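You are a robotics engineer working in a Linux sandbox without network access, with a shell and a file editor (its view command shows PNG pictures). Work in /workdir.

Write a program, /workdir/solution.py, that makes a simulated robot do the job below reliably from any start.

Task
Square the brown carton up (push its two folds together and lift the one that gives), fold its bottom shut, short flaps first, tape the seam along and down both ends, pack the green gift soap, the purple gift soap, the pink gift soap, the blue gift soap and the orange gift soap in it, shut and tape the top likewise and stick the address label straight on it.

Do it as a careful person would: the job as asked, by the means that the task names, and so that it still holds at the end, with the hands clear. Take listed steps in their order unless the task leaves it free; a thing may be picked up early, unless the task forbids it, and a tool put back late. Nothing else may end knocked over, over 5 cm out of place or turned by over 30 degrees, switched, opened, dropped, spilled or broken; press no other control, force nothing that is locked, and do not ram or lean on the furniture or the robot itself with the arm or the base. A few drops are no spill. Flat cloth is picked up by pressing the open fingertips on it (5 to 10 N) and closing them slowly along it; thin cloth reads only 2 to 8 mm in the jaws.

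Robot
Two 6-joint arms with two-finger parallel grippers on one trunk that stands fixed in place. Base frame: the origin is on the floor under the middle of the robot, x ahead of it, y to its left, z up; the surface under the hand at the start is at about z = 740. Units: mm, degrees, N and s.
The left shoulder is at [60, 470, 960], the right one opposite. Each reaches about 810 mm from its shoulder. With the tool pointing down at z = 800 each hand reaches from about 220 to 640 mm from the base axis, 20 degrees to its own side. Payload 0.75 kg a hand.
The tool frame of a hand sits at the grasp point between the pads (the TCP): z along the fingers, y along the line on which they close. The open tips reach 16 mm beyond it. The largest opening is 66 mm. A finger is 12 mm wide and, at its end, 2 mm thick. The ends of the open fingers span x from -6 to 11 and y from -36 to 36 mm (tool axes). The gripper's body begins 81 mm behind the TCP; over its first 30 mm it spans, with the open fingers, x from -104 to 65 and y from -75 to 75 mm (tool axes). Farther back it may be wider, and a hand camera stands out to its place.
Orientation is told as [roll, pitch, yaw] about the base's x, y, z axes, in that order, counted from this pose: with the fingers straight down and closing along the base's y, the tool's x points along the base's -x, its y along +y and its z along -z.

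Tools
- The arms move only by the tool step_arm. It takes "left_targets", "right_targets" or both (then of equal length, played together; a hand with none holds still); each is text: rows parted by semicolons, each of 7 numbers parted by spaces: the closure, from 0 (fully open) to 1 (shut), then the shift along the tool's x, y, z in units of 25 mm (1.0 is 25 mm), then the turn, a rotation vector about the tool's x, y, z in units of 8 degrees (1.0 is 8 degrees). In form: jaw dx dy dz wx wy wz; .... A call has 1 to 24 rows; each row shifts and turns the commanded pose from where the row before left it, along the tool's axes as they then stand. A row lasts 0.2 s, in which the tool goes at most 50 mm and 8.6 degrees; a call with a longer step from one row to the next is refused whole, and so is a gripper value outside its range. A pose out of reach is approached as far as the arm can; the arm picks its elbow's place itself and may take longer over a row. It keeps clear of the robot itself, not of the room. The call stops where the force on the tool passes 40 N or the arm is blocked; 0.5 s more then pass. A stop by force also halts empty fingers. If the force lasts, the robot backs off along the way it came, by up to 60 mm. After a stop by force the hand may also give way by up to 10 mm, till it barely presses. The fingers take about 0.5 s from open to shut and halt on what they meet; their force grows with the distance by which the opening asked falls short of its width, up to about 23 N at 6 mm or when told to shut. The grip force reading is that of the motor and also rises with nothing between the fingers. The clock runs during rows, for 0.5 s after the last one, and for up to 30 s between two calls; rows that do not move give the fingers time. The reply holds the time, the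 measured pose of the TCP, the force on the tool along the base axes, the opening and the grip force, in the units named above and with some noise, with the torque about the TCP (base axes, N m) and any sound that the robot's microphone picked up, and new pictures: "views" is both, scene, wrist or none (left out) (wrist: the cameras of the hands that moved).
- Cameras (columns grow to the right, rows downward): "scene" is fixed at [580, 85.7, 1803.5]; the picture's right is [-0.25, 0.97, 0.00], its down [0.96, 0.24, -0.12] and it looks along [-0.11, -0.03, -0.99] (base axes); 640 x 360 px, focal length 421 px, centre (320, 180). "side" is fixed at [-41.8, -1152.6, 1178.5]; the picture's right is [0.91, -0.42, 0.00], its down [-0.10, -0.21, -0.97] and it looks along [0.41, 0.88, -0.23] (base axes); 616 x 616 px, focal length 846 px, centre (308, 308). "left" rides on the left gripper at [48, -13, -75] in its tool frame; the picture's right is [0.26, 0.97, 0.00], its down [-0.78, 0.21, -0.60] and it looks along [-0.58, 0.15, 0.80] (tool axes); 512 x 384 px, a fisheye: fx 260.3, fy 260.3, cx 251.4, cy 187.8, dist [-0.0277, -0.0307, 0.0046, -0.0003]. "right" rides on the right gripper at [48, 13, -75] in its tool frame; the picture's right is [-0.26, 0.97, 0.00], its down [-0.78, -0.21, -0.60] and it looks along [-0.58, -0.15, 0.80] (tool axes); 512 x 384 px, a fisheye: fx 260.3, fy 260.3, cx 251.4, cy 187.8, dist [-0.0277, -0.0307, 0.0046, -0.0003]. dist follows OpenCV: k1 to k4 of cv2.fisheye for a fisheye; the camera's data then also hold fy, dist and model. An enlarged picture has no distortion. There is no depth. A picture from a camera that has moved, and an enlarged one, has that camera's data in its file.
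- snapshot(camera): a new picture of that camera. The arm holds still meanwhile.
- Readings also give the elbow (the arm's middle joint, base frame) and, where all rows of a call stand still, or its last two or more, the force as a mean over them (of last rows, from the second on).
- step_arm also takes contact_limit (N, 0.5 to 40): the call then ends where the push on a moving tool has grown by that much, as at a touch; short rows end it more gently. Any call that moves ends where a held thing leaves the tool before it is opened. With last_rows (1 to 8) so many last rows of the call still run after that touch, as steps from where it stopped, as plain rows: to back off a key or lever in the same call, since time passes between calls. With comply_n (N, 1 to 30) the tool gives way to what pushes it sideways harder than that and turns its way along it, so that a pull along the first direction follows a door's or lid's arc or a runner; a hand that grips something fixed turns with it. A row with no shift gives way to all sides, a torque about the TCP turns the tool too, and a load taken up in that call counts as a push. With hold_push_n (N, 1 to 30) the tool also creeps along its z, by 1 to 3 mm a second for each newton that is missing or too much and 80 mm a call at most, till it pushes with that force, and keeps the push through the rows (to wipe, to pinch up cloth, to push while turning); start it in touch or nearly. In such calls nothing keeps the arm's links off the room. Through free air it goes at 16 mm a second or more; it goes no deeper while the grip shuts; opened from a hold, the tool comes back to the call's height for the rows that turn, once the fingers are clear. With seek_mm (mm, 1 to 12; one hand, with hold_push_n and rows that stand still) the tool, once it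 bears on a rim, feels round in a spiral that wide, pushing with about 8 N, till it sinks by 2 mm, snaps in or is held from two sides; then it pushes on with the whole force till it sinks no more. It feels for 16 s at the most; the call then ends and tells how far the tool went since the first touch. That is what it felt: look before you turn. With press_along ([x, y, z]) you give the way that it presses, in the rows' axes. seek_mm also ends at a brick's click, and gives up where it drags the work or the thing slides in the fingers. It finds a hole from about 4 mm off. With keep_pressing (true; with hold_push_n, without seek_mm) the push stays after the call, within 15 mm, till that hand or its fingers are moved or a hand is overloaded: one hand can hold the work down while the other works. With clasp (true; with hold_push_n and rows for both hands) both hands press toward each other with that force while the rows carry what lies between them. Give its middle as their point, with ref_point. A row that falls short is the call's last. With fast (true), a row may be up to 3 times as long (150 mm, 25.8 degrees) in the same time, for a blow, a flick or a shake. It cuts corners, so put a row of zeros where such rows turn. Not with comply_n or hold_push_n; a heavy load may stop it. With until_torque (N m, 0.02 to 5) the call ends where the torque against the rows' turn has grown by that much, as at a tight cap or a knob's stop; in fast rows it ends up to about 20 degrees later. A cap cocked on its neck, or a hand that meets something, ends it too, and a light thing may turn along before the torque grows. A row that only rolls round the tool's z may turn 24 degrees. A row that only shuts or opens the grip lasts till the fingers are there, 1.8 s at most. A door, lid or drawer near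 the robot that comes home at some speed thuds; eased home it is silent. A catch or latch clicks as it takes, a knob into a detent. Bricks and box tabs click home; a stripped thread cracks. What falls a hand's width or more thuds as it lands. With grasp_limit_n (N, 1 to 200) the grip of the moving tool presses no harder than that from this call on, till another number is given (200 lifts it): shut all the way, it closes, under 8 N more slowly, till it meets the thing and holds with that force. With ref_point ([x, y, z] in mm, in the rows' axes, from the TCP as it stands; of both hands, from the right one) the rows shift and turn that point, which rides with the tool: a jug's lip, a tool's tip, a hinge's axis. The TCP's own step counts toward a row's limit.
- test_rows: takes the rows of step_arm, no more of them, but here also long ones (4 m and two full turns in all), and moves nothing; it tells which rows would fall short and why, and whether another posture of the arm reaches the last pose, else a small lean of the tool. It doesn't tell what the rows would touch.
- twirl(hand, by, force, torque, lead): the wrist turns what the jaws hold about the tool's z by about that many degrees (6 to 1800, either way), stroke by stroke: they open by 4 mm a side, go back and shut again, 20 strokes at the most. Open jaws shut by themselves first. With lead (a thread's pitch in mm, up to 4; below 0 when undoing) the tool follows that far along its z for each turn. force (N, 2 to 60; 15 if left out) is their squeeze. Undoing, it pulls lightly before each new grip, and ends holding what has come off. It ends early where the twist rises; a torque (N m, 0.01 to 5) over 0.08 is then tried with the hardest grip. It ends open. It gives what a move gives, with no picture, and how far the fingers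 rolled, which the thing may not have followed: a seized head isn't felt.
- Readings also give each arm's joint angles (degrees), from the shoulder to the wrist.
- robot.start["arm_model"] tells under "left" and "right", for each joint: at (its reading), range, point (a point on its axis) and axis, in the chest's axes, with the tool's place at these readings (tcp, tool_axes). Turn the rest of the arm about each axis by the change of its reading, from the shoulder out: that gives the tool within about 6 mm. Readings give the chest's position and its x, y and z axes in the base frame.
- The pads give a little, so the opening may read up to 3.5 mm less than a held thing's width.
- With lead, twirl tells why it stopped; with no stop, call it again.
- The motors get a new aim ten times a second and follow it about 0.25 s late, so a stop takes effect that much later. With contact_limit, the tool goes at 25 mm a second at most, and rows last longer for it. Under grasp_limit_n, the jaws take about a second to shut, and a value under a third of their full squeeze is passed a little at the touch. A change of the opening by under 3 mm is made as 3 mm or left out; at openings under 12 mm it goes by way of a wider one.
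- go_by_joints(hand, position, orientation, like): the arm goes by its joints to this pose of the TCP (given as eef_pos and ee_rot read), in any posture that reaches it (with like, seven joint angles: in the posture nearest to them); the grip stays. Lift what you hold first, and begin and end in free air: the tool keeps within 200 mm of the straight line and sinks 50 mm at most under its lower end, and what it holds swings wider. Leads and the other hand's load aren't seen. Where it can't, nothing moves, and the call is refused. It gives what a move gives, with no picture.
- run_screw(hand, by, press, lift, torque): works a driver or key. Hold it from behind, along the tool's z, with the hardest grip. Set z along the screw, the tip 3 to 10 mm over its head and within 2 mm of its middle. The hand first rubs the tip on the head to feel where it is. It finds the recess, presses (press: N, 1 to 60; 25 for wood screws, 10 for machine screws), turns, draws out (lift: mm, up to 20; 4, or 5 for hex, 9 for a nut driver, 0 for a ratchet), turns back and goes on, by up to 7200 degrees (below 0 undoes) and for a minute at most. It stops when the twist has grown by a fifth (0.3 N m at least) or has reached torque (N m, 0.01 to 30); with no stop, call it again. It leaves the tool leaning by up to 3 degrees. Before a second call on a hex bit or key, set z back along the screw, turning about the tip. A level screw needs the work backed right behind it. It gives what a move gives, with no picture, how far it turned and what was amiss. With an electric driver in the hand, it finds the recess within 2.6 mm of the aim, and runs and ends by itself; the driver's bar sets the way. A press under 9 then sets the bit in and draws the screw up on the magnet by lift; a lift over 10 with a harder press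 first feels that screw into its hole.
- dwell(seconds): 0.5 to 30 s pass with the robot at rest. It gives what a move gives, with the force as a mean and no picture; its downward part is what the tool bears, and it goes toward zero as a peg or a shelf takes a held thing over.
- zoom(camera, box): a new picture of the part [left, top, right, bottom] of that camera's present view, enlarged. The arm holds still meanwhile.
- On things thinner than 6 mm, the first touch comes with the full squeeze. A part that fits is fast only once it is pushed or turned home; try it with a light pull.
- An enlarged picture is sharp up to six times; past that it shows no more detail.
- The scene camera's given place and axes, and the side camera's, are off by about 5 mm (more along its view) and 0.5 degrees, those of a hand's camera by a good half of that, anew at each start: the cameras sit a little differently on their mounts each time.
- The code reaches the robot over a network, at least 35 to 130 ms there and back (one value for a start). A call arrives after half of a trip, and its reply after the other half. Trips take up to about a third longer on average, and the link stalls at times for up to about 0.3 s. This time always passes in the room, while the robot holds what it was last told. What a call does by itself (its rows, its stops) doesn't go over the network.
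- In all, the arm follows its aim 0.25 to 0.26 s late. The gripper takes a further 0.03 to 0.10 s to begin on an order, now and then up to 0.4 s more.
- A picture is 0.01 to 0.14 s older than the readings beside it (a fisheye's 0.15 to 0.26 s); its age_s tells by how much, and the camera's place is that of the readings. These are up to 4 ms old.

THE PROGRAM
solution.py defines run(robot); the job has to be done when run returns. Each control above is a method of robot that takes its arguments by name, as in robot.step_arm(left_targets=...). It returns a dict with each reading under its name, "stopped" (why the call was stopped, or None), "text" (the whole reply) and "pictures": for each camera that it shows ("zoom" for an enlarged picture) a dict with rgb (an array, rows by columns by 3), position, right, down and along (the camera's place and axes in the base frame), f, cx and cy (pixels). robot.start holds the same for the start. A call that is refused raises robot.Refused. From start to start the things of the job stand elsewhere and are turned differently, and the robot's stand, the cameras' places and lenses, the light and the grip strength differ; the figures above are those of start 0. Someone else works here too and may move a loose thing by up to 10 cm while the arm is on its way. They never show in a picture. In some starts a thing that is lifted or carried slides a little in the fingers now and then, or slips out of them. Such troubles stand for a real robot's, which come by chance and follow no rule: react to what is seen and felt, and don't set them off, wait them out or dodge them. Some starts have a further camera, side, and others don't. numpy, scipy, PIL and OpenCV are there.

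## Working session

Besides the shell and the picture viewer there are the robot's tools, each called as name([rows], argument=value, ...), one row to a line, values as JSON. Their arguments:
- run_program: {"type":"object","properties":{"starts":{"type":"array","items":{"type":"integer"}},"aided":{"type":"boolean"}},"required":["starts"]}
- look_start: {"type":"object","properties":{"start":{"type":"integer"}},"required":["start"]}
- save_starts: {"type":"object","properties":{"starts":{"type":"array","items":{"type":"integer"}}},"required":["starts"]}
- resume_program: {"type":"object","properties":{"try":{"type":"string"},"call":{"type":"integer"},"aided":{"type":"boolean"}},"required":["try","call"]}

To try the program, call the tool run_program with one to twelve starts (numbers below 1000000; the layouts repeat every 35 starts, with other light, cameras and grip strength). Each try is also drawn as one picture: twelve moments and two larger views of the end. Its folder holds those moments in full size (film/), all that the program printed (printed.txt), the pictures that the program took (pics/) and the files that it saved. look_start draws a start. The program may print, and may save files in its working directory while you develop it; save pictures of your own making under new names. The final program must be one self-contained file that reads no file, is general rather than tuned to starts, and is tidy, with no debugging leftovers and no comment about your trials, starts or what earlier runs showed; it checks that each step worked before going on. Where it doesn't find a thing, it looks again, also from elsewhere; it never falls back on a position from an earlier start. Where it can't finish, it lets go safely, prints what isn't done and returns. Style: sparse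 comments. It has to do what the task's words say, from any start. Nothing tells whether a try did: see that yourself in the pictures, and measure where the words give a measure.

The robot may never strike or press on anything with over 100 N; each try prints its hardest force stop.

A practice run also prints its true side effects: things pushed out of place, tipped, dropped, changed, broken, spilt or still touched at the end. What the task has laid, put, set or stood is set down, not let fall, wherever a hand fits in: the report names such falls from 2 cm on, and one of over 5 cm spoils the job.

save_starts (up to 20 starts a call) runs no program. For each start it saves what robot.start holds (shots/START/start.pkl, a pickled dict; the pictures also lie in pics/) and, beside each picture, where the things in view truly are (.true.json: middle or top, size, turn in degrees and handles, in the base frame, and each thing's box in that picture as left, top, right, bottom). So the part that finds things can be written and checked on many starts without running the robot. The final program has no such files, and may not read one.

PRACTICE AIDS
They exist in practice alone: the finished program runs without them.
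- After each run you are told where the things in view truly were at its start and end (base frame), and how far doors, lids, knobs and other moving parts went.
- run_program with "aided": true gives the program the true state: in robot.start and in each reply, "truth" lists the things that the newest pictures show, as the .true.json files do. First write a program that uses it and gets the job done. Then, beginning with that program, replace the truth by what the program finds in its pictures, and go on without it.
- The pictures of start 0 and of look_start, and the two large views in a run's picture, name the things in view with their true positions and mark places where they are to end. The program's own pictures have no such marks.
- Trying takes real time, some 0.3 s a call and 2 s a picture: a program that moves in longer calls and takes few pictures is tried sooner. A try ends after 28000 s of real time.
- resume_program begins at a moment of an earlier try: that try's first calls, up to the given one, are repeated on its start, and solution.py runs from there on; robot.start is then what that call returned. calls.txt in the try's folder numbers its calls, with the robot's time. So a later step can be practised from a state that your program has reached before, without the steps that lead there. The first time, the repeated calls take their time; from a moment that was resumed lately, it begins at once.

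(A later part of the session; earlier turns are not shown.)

```bash
cd /workdir && cat f/h_job.py f/i_run.py
```

```text
    # ----------------------------------------------------------------------------- turning it over

    def turn_over(self):
        if self.carton.stance == ON_FLAPS:
            self.clasp(Carton(ON_END, self.turning_place, 90), self.carton.middle - self.carton.u * 15, 0)
        if self.carton.stance == ON_END:
            self.clasp(Carton(STANDING, self.turning_place, 90), self.carton.middle - self.carton.u * 24, 90)

    def clasp(self, goal, middle, roll):
        """Roll the carton by a quarter turn between the right hand's open tips and the left hand's shut ones."""
        box = self.carton

        def pose(arm, part, gap=None, back=0):
            swing = (goal.angle - box.angle) * part
            at = middle - arm.side * box.n * (78 + back)
            way = To(at, turn(box.n, roll) @ aim(box.angle, 13), 0)
            if gap is not None:
                way = box.tumbled(box.top + (goal.top - box.top) * part, rot_z(swing) @ turn(box.n, -90 * part), gap)(way)
            if arm is self.right:
                return way
            square = box.angle + swing + 180
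            return To(way.at, aim(square + np.clip(wrap(bearing(way.at - arm.shoulder) - square), -25, 25), 13), 1)

        def carry(arm):
            steps = [(0, None)] + [(part, 22) for part in np.linspace(0, 1, 13)] + [(1, -1)]
            return [pose(arm, part, gap).pushing(7 * arm.side * heading(box.angle + (goal.angle - box.angle) * part))
                    for part, gap in steps]

        for arm in self.rig.arms:
            arm.approach(pose(arm, 0, back=40), *carry(arm), back=UP * 90)
        self.rig.move({arm: [pose(arm, 0, back=10)] for arm in self.rig.arms})
        self.rig.trim(*self.rig.arms)
        self.rig.move({arm: carry(arm)[:1] for arm in self.rig.arms}, speed=25)
        self.rig.move({arm: carry(arm)[1:] for arm in self.rig.arms}, speed=55, spin=20)
        self.rig.move({arm: [pose(arm, 1, -1, 3).pushing(ZERO), pose(arm, 1, 5, 22)] for arm in self.rig.arms}, speed=40)
        self.rig.move({arm: [pose(arm, 1, 110, 40)] for arm in self.rig.arms})
        self.look(goal, corner=4, flaps=8)

    def drag(self, place, angle):
        """Slide the open carton by its near short flap."""
        box, arm = self.carton, self.left
        goal = box.moved(place, angle)
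        if norm(goal.top - box.top) < 12 and abs(goal.angle - box.angle) < 5:
            return
        arm.tip = ZERO
        way = [To(box.at(LONG, 0, 36) * (1 - t) + goal.at(LONG, 0, 36) * t,
                  aim(box.angle + (goal.angle - box.angle) * t + 180, 80)) for t in np.linspace(0, 1, 7)]
        arm.approach(way[0].by(UP * 75).shut(.35), *way, back=UP * 20)
        arm.go(way[0])
        arm.grip(1, rows=4, grasp_limit_n=200)
        if not 1 < arm.gap < 8:
            raise Trouble("the flap is not in the jaws")
        arm.move(*way[1:], speed=50, spin=15)
        self.rig.follow({arm: way[-1:]}, tolerance=2.5)
        arm.move(To(jaw=.35, push=ZERO), To(), To())
        arm.shift(UP * 80)
        arm.empty()
        self.look(goal, flaps=10)

    def splay(self):
        """Break in the creases of the long flaps, which are too stiff to fold without shifting the carton."""
        box = self.carton

        def pose(arm, stage, length=44):
            out = np.interp(stage, range(4), (0, 62, -20, 10) if arm is self.left else (0, 58, 30, 30))
            swing = turn(box.u, -arm.side * out)
            return To(box.at(42 + arm.side * 33, -arm.side * SHORT, -2) + swing @ UP * length, swing @ aim(box.angle - 90, 88))

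        def bend(first, last):
            self.rig.move({arm: [pose(arm, stage) for stage in np.linspace(first, last, 9)[1:]]
                           for arm in self.rig.arms}, spin=20)

        for arm in self.rig.arms:
            arm.tip = ZERO
            arm.approach(pose(arm, 0, 115).shut(.3), *(pose(arm, stage / 2) for stage in range(5)), back=UP * 20)
        self.rig.move({arm: [pose(arm, 0)] for arm in self.rig.arms})
        self.rig.trim(*self.rig.arms)
        self.rig.move({arm: [To(jaw=1)] * 4 for arm in self.rig.arms}, grasp_limit_n=200)
        if not all(1 < arm.gap < 8 for arm in self.rig.arms):
            raise Trouble("a flap is not in the jaws")
        for stage in range(3):
            bend(stage, stage + 1)
            self.rig.wait(2 if stage < 2 else .5)
        self.rig.move({arm: [To(jaw=.45)] * 3 + [pose(arm, 3, 115)] for arm in self.rig.arms})
        for arm in self.rig.arms:
            arm.shift(UP * 40)
            arm.empty()
        self.look(box.folded(0, 0, -10, -32), flaps=(8, 8, 20, 20))

    # ------------------------------------------------------------------------------------- packing

    def pack(self, colour):
        box, arm = self.carton, self.left
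        along, lean, rise = SLOTS[colour]

        def above(z, dip=75):
            return To(level(box.at(along, -22, 0), z), turn(box.n, lean) @ aim(box.angle + 180, dip))

        way = [above(955, 60), above(892, 73), above(830 + rise)]
        grip, dip = self.take_soap(colour, way)
        try:
            arm.move(grip.by(UP * 45).shut(), grip.by(UP * 175).shut(), way[0], speed=150)
            self.rig.trim(arm)
            arm.move(*way[1:])
            arm.move(above(753 + rise + 29 * cos(lean) + 25 * sin(abs(lean)) + 39 * sin(75 - dip)), speed=50)
        except Trouble:
            if 43 < arm.gap < 55:
                arm.move(To(level(arm.at, 955)), grip.by(UP * 175).shut(), grip.by(UP * 30).shut())
            raise
        if not 43 < arm.gap < 55:
            raise Trouble(f"the {colour} soap slipped")
        arm.grip(.11)
        arm.load = 0
        arm.move(To(arm.goal.at - arm.rot[:, 2] * 20), *way[1::-1])
        arm.empty()
        del self.soaps[colour]
        self.look(flaps=8)

    def take_soap(self, colour, way):
        arm, soap = self.left, self.find_soap(colour)
        arm.tip = ZERO
        grip, dip = self.soap_grip(soap, way)
        arm.approach(grip.by(UP * 62), grip, grip.by(UP * 175), *way, back=UP * 53)
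        picture = self.eye.glance(arm)
        seen = refined(picture, soap, SOAP, 14, 12)
        if not seen:
            raise Trouble(f"the {colour} soap is not under the hand")
        grip = soap.carrying(grip, seen)
        arm.go(grip.by(UP * 24), speed=60)
        arm.lower(grip)
        arm.grip(1, rows=6, grasp_limit_n=12)
        if not 43 < arm.gap < 55:
            raise Trouble(f"the {colour} soap is not in the jaws")
        arm.load = .11
        return grip, dip

    def find_soap(self, colour):
        """The soap that lies nearest to where this one was seen last."""
        def finder(picture):
            others = [soap.middle for name, soap in self.soaps.items() if name != colour]
            soaps = [soap for soap in find_soaps(picture, near, 150)
                     if all(norm(soap.middle - other) > 12 for other in others)]
            return min(soaps, key=lambda soap: norm(soap.middle - near), default=None)

        near = self.soaps[colour].middle
        self.rig.tuck()
        self.soaps[colour] = self.eye.find(f"the {colour} soap", finder, near, 320)
        return self.soaps[colour]

    def soap_grip(self, soap, way):
        """The most upright grip across the soap that the arm can reach and carry on from."""
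        def pose(azimuth, dip, side):
            return To(soap.at(0, 0, -2), aim(azimuth, dip) @ turn(vec(1, 0, 0), side), 0)

        def cost(choice):
            grip = pose(*choice)
            return 10 * max(norm(arm.wrist(grip)) - REACH, 0) - choice[1] + 2 * abs(choice[2]) + 15 * grip.rot[1, 2]

        arm = self.left
        for choice in sorted(product((soap.angle, soap.angle + 180), (75, 68, 62, 56), (0, 8, -8, 15, -15, 22, -22)),
                             key=cost):
            grip = pose(*choice)
            if any(least > 8 for least, _ in arm.postures([grip.by(UP * 115), grip, grip.by(UP * 175), *way])):
                return grip, choice[1]
        raise Trouble("a soap is out of reach")

    # ---------------------------------------------------------------------------- folding the top

    def fold_top(self):
        """The soaps stop the short flaps at level, so they have to be held until a long flap is over them."""
        box, left, right, pose = self.carton, self.left, self.right, self.on_long_flap
        if box.flaps[2] < 25:
            self.hold_short_flaps()
            left.approach(pose(left, -32, 50, 22), pose(left, 85, 50), back=UP * 70)
            self.rig.follow({left: [pose(left, angle, 50) for angle in np.linspace(-30, 72, 8)]})
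            right.shift(right.rot[:, 2] * -40, UP * 110 - box.n * 40)
            right.empty()
        else:
            left.approach(pose(left, 35, 50, 15), pose(left, 85, 50), back=UP * 70)
        self.rig.follow({left: [pose(left, 72, 50), pose(left, 86, 50)]})
        left.move(self.brace().by(UP * 3).pushing(-3 * UP), self.brace().pushing(-16 * UP), speed=60)
        right.approach(pose(right, -32, off=22), pose(right, 85), back=UP * 70 - box.u * 20)
        self.rig.follow({right: [pose(right, angle) for angle in np.linspace(-30, 86, 9)]})
        self.leave_long_flaps()

    def hold_short_flaps(self):
        """Each hand folds one in; then the right hand's open fingers wedge between the two."""
        box, left, right = self.carton, self.left, self.right

        def pose(arm, angle):
            length = np.interp(angle, (40, 100), (48, 56 if arm is right else 38))
            at = (box.at(-arm.side * LONG, -10, -6)
                  + flap_point(arm.side * box.u, max(angle, 0), length, np.interp(angle, (-20, 0, 90), (25, 8, 2))))
            if arm is left:
                return To(at, aim(box.angle - 90, 47), 1)
            return To(at, frame(tan(15) * box.n - UP, box.u), 0)

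        right.tip = vec(0, -33, 16)
        for arm in self.rig.arms:
            arm.approach(pose(arm, -20), pose(arm, 50), pose(arm, 100), back=UP * 80)
        self.rig.follow({arm: [pose(arm, angle) for angle in np.linspace(0, 100, 7)] for arm in self.rig.arms})
        self.rig.follow({right: [To(box.at(along, -10, -18)) for along in (-44, -34)]}, tolerance=3)
        right.move(To(box.at(-34, -10, -26), push=-14 * UP))
        left.shift(box.u * 55 + UP * 55, box.n * 30 + UP * 60)

    # ----------------------------------------------------------------------------------- labelling

    def stick_label(self):
        untouched = self.pinch is None
        if untouched or not self.label_at(self.label_place()):
            if untouched or self.label_at(self.label):
                self.take_label()
            self.lay_label()
        self.press_label()

    def label_place(self, up=1):
        return Thing(self.carton.at(0, LABEL_ACROSS, up), self.carton.angle - 90)

    def label_at(self, place):
        return find_label(self.eye.close_up(place.middle, 260), place.middle, 70, place.angle)

    def take_label(self):
        """Pinch the corner that juts out over the feeder, and peel the label off."""
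        label, arm = self.find_label(self.label.middle, 120), self.right
        arm.empty()
        arm.tip = ZERO
        for azimuth in range(75, 100, 5):
            grip = To(label.at(*LABEL_GRIP, 2), frame(aim(label.angle + azimuth, 14)[:, 2], UP), .65)
            if arm.clears_deck(grip.by(-50 * grip.rot[:, 2])):
                break
        arm.approach(grip.by(-50 * grip.rot[:, 2]), grip, back=UP * 130)
        arm.go(grip, speed=40)
        arm.grip(1, rows=5, grasp_limit_n=200)
        self.label, self.pinch = label, grip.shut()
        arm.held = np.array([(label.at(a, b) - grip.at) @ grip.rot for a in (-57, 57) for b in (-38, 38)])
        arm.shift(UP * 20, UP * 50 - heading(label.angle) * 10, speed=30)
        arm.shift(UP * 100)

    def lay_label(self):
        """Lay it beside the seam, far end first, and hold that end down while the jaws let go."""
        box, arm, other, above = self.carton, self.right, self.left, self.label_place(47)
        arm.tip = ZERO
        hover = self.label.carrying(self.pinch, above)
        hover = hover._replace(rot=turn(box.n, -10) @ hover.rot)
        pin = To(box.at(-25, LABEL_ACROSS, 0), aim(bearing(box.top - other.shoulder) - 4, 46), 1)
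        other.travel(pin.by(UP * 100 + box.n * 120), pin)
        arm.approach(hover, hover.by(-UP * 35), back=UP * 95)
        held = refined(self.eye.close_up(box.top, 300), above, drooping_label(hover.at[2]), 20, 15)
        if not held:
            raise Trouble("the label is not in the jaws")
        laid = held.carrying(arm.pose(arm.q), self.label_place(12))
        arm.go(laid.by(UP * 20), laid, speed=30)
        other.go(pin.by(UP * 30))
        other.move(pin.pushing(-8 * UP), speed=30)
        arm.grip(.85)
        arm.shift(-36 * box.n, speed=25)
        arm.grip(1)
        other.shift(UP * 40, UP * 50 + box.n * 110)
        arm.shift(UP * 110)
        self.look()
        if not self.label_at(self.label_place()):
            raise Trouble("the label has not stayed on the carton")

    def press_label(self):
        box, arm, place = self.carton, self.right, self.label_place()
        arm.empty()
        label = self.find_label(place.middle, 70, place.angle)
        dabs = [To(label.at(along, across), aim(box.angle, 72), 1) for along, across in (
            (0, 0), (0, 26), (-44, 26), (-44, 0), (-44, -24), (0, -24), (44, -24), (44, 0), (44, 26))]
        arm.approach(dabs[0].by(UP * 15), *dabs, back=UP * 90)
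        for dab in dabs:
            arm.move(dab.by(UP * 10), dab.pushing(-7 * UP), To(), dab.by(UP * 10).pushing(ZERO), speed=50)
        arm.shift(UP * 90)
        self.look()
        if abs(self.find_label(label.middle, 70, label.angle).angle - self.label_place().angle) > 8:
            raise Trouble("the label is askew")


def flap_point(inward, angle, length, off):
    """From a flap's hinge to a point `off` outside its face, when it is folded in by `angle`."""
    return length * (inward * sin(angle) + UP * cos(angle)) + off * (UP * sin(angle) - inward * cos(angle))


GUN_IN_HAND = frame(vec(cos(41.5), 0, -sin(41.5)), vec(0, -1, 0))
ROLLER = vec(129, 36, 132)
GUN_CARRY = vec(10, 0, 90, 0, 60, -60)


SLOTS = dict(zip(WRAPPERS, ((-52, -20, 0), (52, 20, 0), (0, 0, 0), (-50, -18, 30), (50, 18, 30))))
LABEL_GRIP, LABEL_ACROSS = (-49, -24), -32


def run(robot):
    job = Job(robot)
    steps = job.steps()
    for index, (_, step) in enumerate(steps):
        try:
            job.attempt(step)
        except Trouble as trouble:
            with suppress(Trouble):
                job.rig.tuck()
            print(f"Stopped, as {trouble}. Not done:", "; ".join(name for name, _ in steps[index:]))
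            return
    print("The carton is packed, taped and labelled.")
```

```bash
cd /workdir && cat f/c_pic.py f/d_fit.py f/e_see.py
```

```text
# ---------------------------------------------------------------------------------------- pictures

class Picture:
    def __init__(self, data, error=np.zeros(6)):
        self.rgb = np.asarray(data["rgb"])
        self.place = vec(*data["position"]) + error[:3]
        self.axes = np.array([data[name] for name in ("right", "down", "along")], float) @ turn(error[3:]).T
        self.focal, self.centre = data["f"], vec(data["cx"], data["cy"])

    def pixel(self, points):
        local = (points - self.place) @ self.axes.T
        return self.centre + self.focal * local[..., :2] / np.maximum(local[..., 2:], 1)

    def scale(self, point):
        """Pixels to the millimetre."""
        return self.focal / ((point - self.place) @ self.axes[2])

    def point(self, pixels, z):
        rays = (pixels - self.centre) / self.focal @ self.axes[:2] + self.axes[2]
        return self.place + rays * (z - self.place[2]) / rays[..., 2:]

    def colours(self, points):
        return cv2.remap(self.rgb, np.float32(self.pixel(points)), None, cv2.INTER_LINEAR,
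                         borderMode=cv2.BORDER_REPLICATE).astype(np.float32)


def grid(centre, angle, half_length, half_width, step):
    """Level points round `centre`: rows follow each other along `angle`, columns to the left of it."""
    along, across = (np.arange(-half, half + step / 2, step)[:, None] for half in (half_length, half_width))
    return centre + (along * heading(angle))[:, None] + across * heading(angle + 90)


def polygon(corners, shape):
    mask = np.zeros(shape, np.uint8)
    cv2.fillConvexPoly(mask, cv2.convexHull(np.round(corners * 16).astype(np.int32)), 255, cv2.LINE_AA, 4)
    return mask.astype(np.float32) / 255


class Eye:
    """The scene camera. It is tied to the arms by the fingertips that it has seen."""

    SPREAD = np.r_[[6] * 3, [.5] * 3, [1.3, .4, .4, 3, 1.7, 3] * 2]
    SHOWN = ((67, 51, 69, -72, 81, 73), (76, 47, 87, -99, 52, 85), (61, 42, 98, 26, -32, 27),
             (41, 58, 64, -102, -71, 18), (29, 35, 101, -81, -53, 47))

    def __init__(self, rig):
        self.rig, self.error = rig, np.zeros(6)
        self.whole = rig.robot.start["pictures"]["scene"]
        self.sights = []

    def overview(self):
        return Picture(self.rig.call("snapshot", camera="scene")["pictures"]["scene"], self.error)

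    def zoom(self, point, span):
        whole = Picture(self.whole, self.error)
        size = vec(*whole.rgb.shape[1::-1])
        half = size / 2 * min(span * whole.scale(point) / size[1], 1)
        middle = np.clip(whole.pixel(point), half, size - half)
        box = [int(value) for value in (*middle - half, *middle + half)]
        return self.rig.call("zoom", camera="scene", box=box)["pictures"]["zoom"]

    def close_up(self, point, span):
        return Picture(self.zoom(point, span), self.error)

    def glance(self, arm):
        """A picture of what lies before a hand's fingers."""
        data = self.rig.call("zoom", camera=arm.name, box=[76, 30, 436, 300])["pictures"]["zoom"]
        (tcp, rot, _), (read_tcp, read_rot, _) = arm.forward(arm.q), arm.forward(arm.q - arm.zero)
        place, twist = vec(*data["position"]), rot @ read_rot.T
        return Picture(data, np.r_[tcp + twist @ (place - read_tcp) - place, turn_between(np.eye(3), twist)])

    def from_hand(self, point):
        arm = min(self.rig.arms, key=lambda arm: norm(point - arm.shoulder) + 1000 * arm.busy)
        rot = aim(bearing(point - arm.shoulder), 86)
        arm.empty()
        arm.travel(To(point + rot @ vec(130, 0, -160), rot, 0))
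        arm.grip(0, rows=1)
        picture = self.glance(arm)
        self.rig.tuck(arm)
        return picture

    def find(self, name, finder, point, span):
        """What `finder` makes of a picture of a place; failing that, of a wider one, then of one from a hand."""
        for view in (lambda: self.close_up(point, span), lambda: self.close_up(point, 1.5 * span),
                     lambda: self.from_hand(point)):
            found = finder(view())
            if found:
                return found
        raise Trouble(f"{name} was not found")

    def survey(self):
        for arm in self.rig.arms:
            seen = sum(self.show(arm, q) for q in self.SHOWN)
            self.rig.tuck(arm)
            if seen < 3:
                raise Trouble(f"the scene camera did not see the {arm.name} fingers")

    def show(self, arm, q):
        arm.row = arm.row._replace(jaw=0)
        arm.glide(arm.route(vec(*q)))
        arm.grip(0, rows=1)
        data = self.zoom(arm.at, 190)
        pixels = find_fingertips(Picture(data, self.error), *arm.forward(arm.q)[:2])
        if pixels is not None:
            self.sights.append((arm, arm.q, data, pixels))
            self.refit()
        return pixels is not None

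    def refit(self):
        def misfit(errors):
            self.error, self.rig.left.zero, self.rig.right.zero = np.split(errors * self.SPREAD, 3)
            misses = []
            for arm, q, data, pixels in self.sights:
                tcp, rot, _ = arm.forward(q)
                picture = Picture(data, self.error)
                first, second = (picture.pixel(tcp + OPEN_TIPS @ rot.T) - pixels) / picture.scale(tcp)
                misses += [*(first + second) / 2, *(first - second)]
            return np.r_[errors, 2.5 * np.arcsinh(np.array(misses) / 2.5)]

        misfit(least_squares(misfit, np.zeros(18)).x)


OPEN_TIPS = np.array([(2.7, -34, 13.3), (2.7, 34, 13.3)])


def find_fingertips(picture, tcp, rot):
    """The pixels of the open fingers' two tips, dark against wood or card."""
    scale = picture.scale(tcp)
    half, span, play = (int(mm * scale) for mm in (30, 45, 4))
    warmth = picture.rgb @ np.float32([1, 0, -.8])
    places, matches = picture.pixel(tcp + OPEN_TIPS @ rot.T), []
    for side, tip, place in zip((-1, 1), OPEN_TIPS, places):
        def finger(length, grow):
            sections = ((grow, 5, -1, 1), (-length, 5 + .35 * length, .07 * length - 1, .48 * length + 1))
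            corners = [(a * (x + grow), side * y, z) for z, x, inside, outside in sections
                       for a in (-1, 1) for y in (inside - grow, outside + grow)]
            return polygon(picture.pixel(tcp + (tip + corners) @ rot.T) - place + half, (2 * half + 1,) * 2)

        inner, outer = finger(16, 0), finger(16, 3) * (1 - finger(40, 0))
        patch = cv2.getRectSubPix(warmth, (2 * (half + span) + 1,) * 2, tuple(place))
        low, high = np.percentile(patch, [3, 80])
        behind = np.clip((patch - low) / (high - low) * 4 - 1.5, 0, 1).astype(np.float32)
        matches.append(cv2.matchTemplate(behind, outer / outer.sum() - inner / inner.sum(), cv2.TM_CCORR))
    both = sum(cv2.dilate(match, np.ones((2 * play + 1,) * 2)) for match in matches)
    near = polygon(cv2.minMaxLoc(both)[3] + (play + 1) * vec((-1, -1), (-1, 1), (1, -1), (1, 1)), both.shape)
    peaks = [cv2.minMaxLoc(match * near) for match in matches]
    if min(peak[1] for peak in peaks) > .55:
        return places + np.array([peak[3] for peak in peaks]) - span


# --------------------------------------------------------------------------- shapes seen in pictures

class Edges:
    """How strongly, and which way, edges run in a picture; shapes made of quadrangles are fitted to it."""

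    def __init__(self, picture, near):
        self.picture, self.scale = picture, picture.scale(near)
        tones = np.log(cv2.GaussianBlur(picture.rgb.astype(np.float32), (0, 0), max(.7 * self.scale, .7)) + 12)
        tones += 1.5 * (tones - tones.mean(axis=2, keepdims=True))
        down, right = np.gradient(tones, axis=(0, 1))
        strength = (right ** 2 + down ** 2).sum(axis=2)
        field = np.dstack([(down ** 2 - right ** 2).sum(axis=2), -2 * (right * down).sum(axis=2)])
        self.field = field / (strength + 8 * np.median(strength))[..., None]

    def visible(self, quads):
        """Sample places on the edges that nothing hides: the corners between which they lie, and where."""
        corners = quads.reshape(-1, 3)
        ends = np.roll(np.arange(len(corners)).reshape(-1, 4), -1, axis=1).ravel()
        counts = (norm(corners[ends] - corners, axis=1) / 8).astype(int) + 1
        first = np.repeat(np.arange(len(corners)), counts)
        part = np.concatenate([(np.arange(count) + .5) / count for count in counts])[:, None]
        points = corners[first] + (corners[ends[first]] - corners[first]) * part
        rays = self.picture.place - points
        rays /= norm(rays, axis=1, keepdims=True)
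        seen = ~np.tril(norm(points[:, None] - points, axis=2) < 3.5, -1).any(axis=1)
        for origin, one, _, other in quads:
            sides = np.broadcast_to(np.column_stack([one - origin, other - origin]), (len(points), 3, 2))
            hit = np.linalg.solve(np.dstack([sides, 1e-6 - rays]), (points - origin)[..., None])[..., 0]
            seen &= (np.abs(hit[:, :2] - .5).max(axis=1) > .495) | (hit[:, 2] < 2.5)
        return first[seen], ends[first][seen], part[seen]

    def scores(self, quads, samples, field):
        first, second, part = samples
        pixels = self.picture.pixel(quads.reshape(len(quads), -1, 3)).astype(np.float32)
        x, y = (pixels[:, second] - pixels[:, first]).transpose(2, 0, 1)
        found = cv2.remap(field, pixels[:, first] + np.dstack([x, y]) * part.astype(np.float32), None, cv2.INTER_LINEAR)
        return ((x * x - y * y) * found[..., 0] + 2 * x * y * found[..., 1]) / (x * x + y * y + 4)

    def fit(self, shape, guess, span, lever):
        """The state within `span` of `guess` in which `shape` fits best, and how well (up to 1).

        `lever` tells how many millimetres the edges move for each unit of the state.
        """
        random = np.random.default_rng(0)
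        count = int(np.clip(np.prod(np.maximum(span * lever / 2.5, 1)[:4]), 300, 40000))
        states, best = guess + span * random.uniform(-1, 1, (count, len(guess))), guess
        for blur in (5, 4, 3, 3, 2, 2, 1.5, 1.5, 1, 1, 1, 1):
            samples = self.visible(shape(best[None])[0])
            field = cv2.GaussianBlur(self.field, (0, 0), blur * self.scale)
            scores = np.concatenate([self.scores(shape(some), samples, field).mean(axis=1)
                                     for some in np.array_split(states, len(states) // 300)])
            order = np.argsort(-scores * (1 - .1 * (((states - guess) / (span + 1e-6)) ** 2).mean(axis=1)))
            elite, best = states[order[:10 + int(10 * blur)]], states[order[:4]].mean(axis=0)
            best = best if blur < 2 else elite[0]
            steps = random.normal(size=(500, len(guess))) * random.uniform(0, blur, (500, 1)) / lever
            states = np.vstack([elite, np.clip(np.resize(elite, steps.shape) + steps, guess - span, guess + span)])
        return best, scores[order[0]]


def placed(points, states):
    """Points of a shape in the base frame, for states that begin with x, y and a turn."""
    x, y, angle = states[:, :3, None, None].transpose(1, 0, 2, 3)
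    along, across, z = np.moveaxis(points, -1, 0)
    return np.stack([x + along * cos(angle) - across * sin(angle), y + along * sin(angle) + across * cos(angle),
                     z + 0 * x], axis=-1)


def block(length, width, bottom, top):
    """The shape of a block's top and sides; with no height, of a sheet."""
    ring = np.array([(-1, -1), (1, -1), (1, 1), (-1, 1)]) * vec(length, width) / 2
    quads = [[(*corner, top) for corner in ring]]
    if top > bottom:
        quads += [[(*a, bottom), (*b, bottom), (*b, top), (*a, top)] for a, b in zip(ring, np.roll(ring, -1, axis=0))]
    return lambda states: placed(np.array(quads), states)


def drooping_label(z):
    """The shape of the label when one end is held at this height."""
    corners = np.array([[(-57, -38, z), (53, -38, z - 26), (53, 38, z - 30), (-57, 38, z - 3)]])
    return lambda states: placed(corners, states)


LYING, ON_FLAPS, ON_END, STANDING = "lying", "on its flaps", "on its end", "standing"
LONG, SHORT, DEEP, FLAP, TAPE = 111.5, 76.5, 48, 75, 48


class Carton:
    """Where the carton is and how it is folded. On the table, `u` runs along it and `n` across it.

    Its state is x, y, the bearing of n, the angle between its walls, and how far the upper flaps at
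    +u, -u, +n and -n are folded in. A lying carton is placed by the middle of its lowest wall.
    """

    LEVER = vec(1, 1, 2, 1.8, 1, 1, 1, 1)

    def __init__(self, stance, place, angle, corner=90, flaps=(0, 0, 0, 0)):
        self.stance, self.angle, self.corner, self.flaps = stance, angle, corner, vec(*flaps)
        self.state = vec(place[0], place[1], angle, corner, *flaps)
        self.taped = all(self.flaps == 90)
        self.n, self.u = heading(angle), heading(angle + 90)
        self.height = {LYING: 0, ON_FLAPS: 2 * DEEP + FLAP - 2, ON_END: 2 * LONG, STANDING: 2 * DEEP - 1}[stance]
        self.top = level(place, TABLE + self.height)
        self.corners = self.panels(self.state[None]).reshape(-1, 3)
        self.middle = self.corners.reshape(4, 12, 3)[:, :4].mean(axis=(0, 1))

    def at(self, along, across, up):
        return self.top + self.u * along + self.n * across + UP * up

    def moved(self, place, angle):
        return Carton(self.stance, place, angle, self.corner, self.flaps)

    def folded(self, *flaps):
        return Carton(self.stance, self.top, self.angle, self.corner, flaps)

    def panels(self, states):
        count, quads = len(states), []
        lower = np.full(count, 0 if self.stance in (LYING, ON_FLAPS) else 90)
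        for upper, (out, depth, half, hinge) in zip(states[:, 4:].T, (
                (vec(1, 0, 0), LONG, SHORT, DEEP - 5), (vec(-1, 0, 0), LONG, SHORT, DEEP - 5),
                (vec(0, 1, 0), SHORT, LONG, DEEP - 1), (vec(0, -1, 0), SHORT, LONG, DEEP - 1))):
            side, foot = np.cross(UP, out), np.tile(out * (depth - 1), (count, 1))
            quads.append([foot + side * a * (half - 1) + UP * b * hinge for a, b in ((-1, -1), (1, -1), (1, 1), (-1, 1))])
            for way, angle in ((UP, upper[:, None]), (-UP, lower[:, None])):
                bare = FLAP - TAPE / 2 * (self.taped and half == LONG and way is UP)
                root, flap = foot + way * hinge, bare * (way * cos(angle) - out * sin(angle))
                quads.append([root + side * a * (half - 4) + b * flap for a, b in ((-1, 0), (1, 0), (1, 1), (-1, 1))])
        u, n, h = np.array(quads).transpose(3, 2, 0, 1)
        corner = states[:, 3, None, None]
        if self.stance == LYING:
            n = n + SHORT - 1
            points = h, u - n * cos(corner), TABLE + 3 + n * sin(corner) + np.minimum(n, 4) * cos(corner)
        elif self.stance == ON_END:
            points = n, -h, TABLE + LONG + u
        else:
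            points = n * sin(corner), u - n * cos(corner), self.top[2] - DEEP + 1 + h
        return placed(np.stack(points, axis=-1), states)

    def tumbled(self, place, rot, gap):
        """A function that takes a pose along as the carton is turned by `rot` and held `gap` above `place`."""
        middle = level(place, TABLE + gap - ((self.corners - self.middle) @ rot.T)[:, 2].min())
        return lambda pose: pose._replace(at=middle + rot @ (pose.at - self.middle), rot=rot @ pose.rot)

    def roof(self, points):
        """How high a travelling hand must stay over these places."""
        local, corners = ((p - self.top) @ np.array([self.u, self.n]).T for p in (points, self.corners))
        outside = np.maximum(corners.min(axis=0) - local, local - corners.max(axis=0)).max(axis=1)
        return np.where(outside < 35, self.corners[:, 2].max() + 22, 0)

    def fitted(self, edges, shift, swing, corner=0, flaps=0):
        span = np.r_[shift, shift, swing, corner, np.ones(4) * flaps * (not self.taped)]
        state, score = edges.fit(self.panels, self.state, span, self.LEVER)
        return Carton(self.stance, state, state[2], state[3], state[4:].round()), score


# ------------------------------------------------------------------------------ things on the table

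LABEL_TOP, HANDLE_HEIGHT, HUB_TOP, SOAP_TOP = 824, 778, 807, 779
WRAPPERS = {"green": 85, "purple": 295, "pink": 345, "blue": 220, "orange": 22}


def mean_over(image, step, angle, along, across):
    """At each cell of a grid, the image's mean over a turned rectangle that is given from that cell."""
    half = int(norm([np.abs(along).max(), np.abs(across).max()]) / step) + 1
    corners = np.array([rot_z(angle) @ vec(a, b, 0) for a in along for b in across])[:, 1::-1]
    kernel = polygon(corners / step + half, (2 * half + 1,) * 2)
    return cv2.filter2D(image, -1, kernel / kernel.sum())


def lighter_than_around(image, step, angle, parts, length, width):
    around = [mean_over(image, step, angle, along, across) for s in (-1, 1) for along, across in (
        (s * vec(length / 2 + 3, length / 2 + 10), vec(-.4, .4) * width),
        (vec(-.45, .45) * length, s * vec(width / 2 + 3, width / 2 + 10)))]
    inside = [mean_over(image, step, angle, vec(*part), vec(-.4, .4) * width) for part in parts]
    return np.min(inside, axis=0) - np.mean(around, axis=0) - np.std(around, axis=0)


SOAP = block(77, 49, SOAP_TOP - 28, SOAP_TOP - 1)
HANDLE = block(129, 21, HANDLE_HEIGHT - 15, HANDLE_HEIGHT + 15)


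def refined(picture, thing, shape, shift=8, swing=10):
    guess = vec(*thing.middle[:2], thing.angle)
    state, score = Edges(picture, thing.middle).fit(shape, guess, vec(shift, shift, swing), vec(1, 1, .7))
    return Thing(level(state, thing.middle[2]), state[2]) if score > .25 else None


def find_label(picture, near, span, angle=0):
    """The white label, with its length within 20 degrees of `angle`."""
    points, angles = grid(near, 0, span, span, 3), angle + np.arange(-20, 21, 5)
    white = np.log(picture.colours(points)[..., 2] + 30)
    contrast = np.array([lighter_than_around(white, 3, a, ((-50, 0), (0, 50)), 114, 76) for a in angles])
    which, *cell = np.unravel_index(contrast.argmax(), contrast.shape)
    if contrast.max() > .15:
        return refined(picture, Thing(points[tuple(cell)], angles[which]), block(114, 76, near[2], near[2]))


def find_gun(picture, near):
    """The lying tape gun: the middle of its red handle, and the way from there along it to the roller."""
    points = grid(level(near, HANDLE_HEIGHT), 0, 280, 200, 2)
    red, green, blue = picture.colours(points).transpose(2, 0, 1)
    mask = ((green < .6 * red) & (green - blue < .22 * (red - blue)) & (red > 35)).astype(np.uint8)
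    mask = cv2.morphologyEx(cv2.morphologyEx(mask, cv2.MORPH_CLOSE, np.ones((2, 2))), cv2.MORPH_OPEN, np.ones((3, 3)))
    handles, hubs = [], []
    for contour in cv2.findContours(mask, cv2.RETR_EXTERNAL, cv2.CHAIN_APPROX_SIMPLE)[0]:
        (column, row), sides, _ = cv2.minAreaRect(contour)
        middle, (width, length) = points[0, 0] + 2 * vec(row, column, 0), 2 * np.sort(sides)
        if 105 < length < 165 and 14 < width < 52:
            handles.append(middle)
        elif 58 < width and length < 88:
            hubs.append(picture.point(picture.pixel(middle), HUB_TOP))
    for handle, hub in product(handles, hubs):
        if 108 < norm((hub - handle)[:2]) < 145:
            gun = Thing(handle, bearing(hub - handle) - atan(29, 122))
            return refined(picture, gun, HANDLE, 6, 2)


def find_soaps(picture, near, span):
    """Soaps, by their two bare ends, which are lighter than what lies round them."""
    points, angles = grid(level(near, SOAP_TOP), 0, span, span, 3), np.arange(0, 180, 7.5)
    light = np.log(picture.colours(points)[..., 1] + 20)
    contrast = np.array([lighter_than_around(light, 3, a, ((-36, -26), (26, 36)), 78, 50) for a in angles])
    soaps = []
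    while contrast.max() > .25:
        which, *cell = np.unravel_index(contrast.argmax(), contrast.shape)
        soap = Thing(points[tuple(cell)], angles[which])
        contrast[:, norm(points - soap.middle, axis=2) < 50] = 0
        soaps.append(refined(picture, soap, SOAP))
    return [soap for soap in soaps if soap]


def likeness(picture, soap):
    """How much of each wrapper's hue the soap's band shows; glare makes all of them small."""
    rgb = picture.colours(grid(soap.middle, soap.angle, 19, 20, 2))
    hue, saturation, _ = cv2.cvtColor(rgb, cv2.COLOR_RGB2HSV).reshape(-1, 3).T
    return np.array([np.mean(saturation * np.exp(-(wrap(hue - other) / 30) ** 2)) for other in WRAPPERS.values()])


def taped_part(picture, carton):
    """How much of the seam is covered by the tape, which is more orange than the card beside it."""
    red, _, blue = cv2.blur(picture.colours(grid(carton.top, carton.angle + 90, 100, 60, 2)), (3, 3)).transpose(2, 0, 1)
    orange = np.log((red + 10) / (blue + 10))
    return np.mean(orange[:, 22:39].max(axis=1) > np.median(orange[:, np.r_[:13, -13:0]], axis=1) + .25)


def find_bounds(picture, carton):
    """How far ahead the table begins, and the foot of the card that stands behind the carton."""
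    middle = level(vec(470, carton.at(-75, 0, 0)[1]), TABLE)
    points = grid(middle, 0, 300, 420, 2)
    red, _, blue = cv2.blur(picture.colours(points), (7, 3)).transpose(2, 0, 1)
    x, on_carton = points[:, 0, 0], norm(points - carton.top, axis=2) < 80
    warm = red - blue > .72 * np.median((red - blue)[on_carton])
    grey = 1 - blue / (red + 1) < .72 * np.median((1 - blue / (red + 1))[on_carton])
    grey &= (x > carton.top[0] + 60)[:, None]
    grey[-1] = True
    foot, beside = x[grey.argmax(axis=0)][130:-130], points[0, 130:-130, 1] - middle[1]
    lines = np.array(list(product(x, np.arange(-15, 16))))
    near = np.maximum(4 - np.abs(lines[:, :1] - tan(lines[:, 1:]) * beside - foot), 0)
    ahead, angle = lines[(near * (foot < x[-1])).sum(axis=1).argmax()]
    return np.median(x[warm.argmax(axis=0)]), Thing(vec(ahead, middle[1], TABLE), angle)
```

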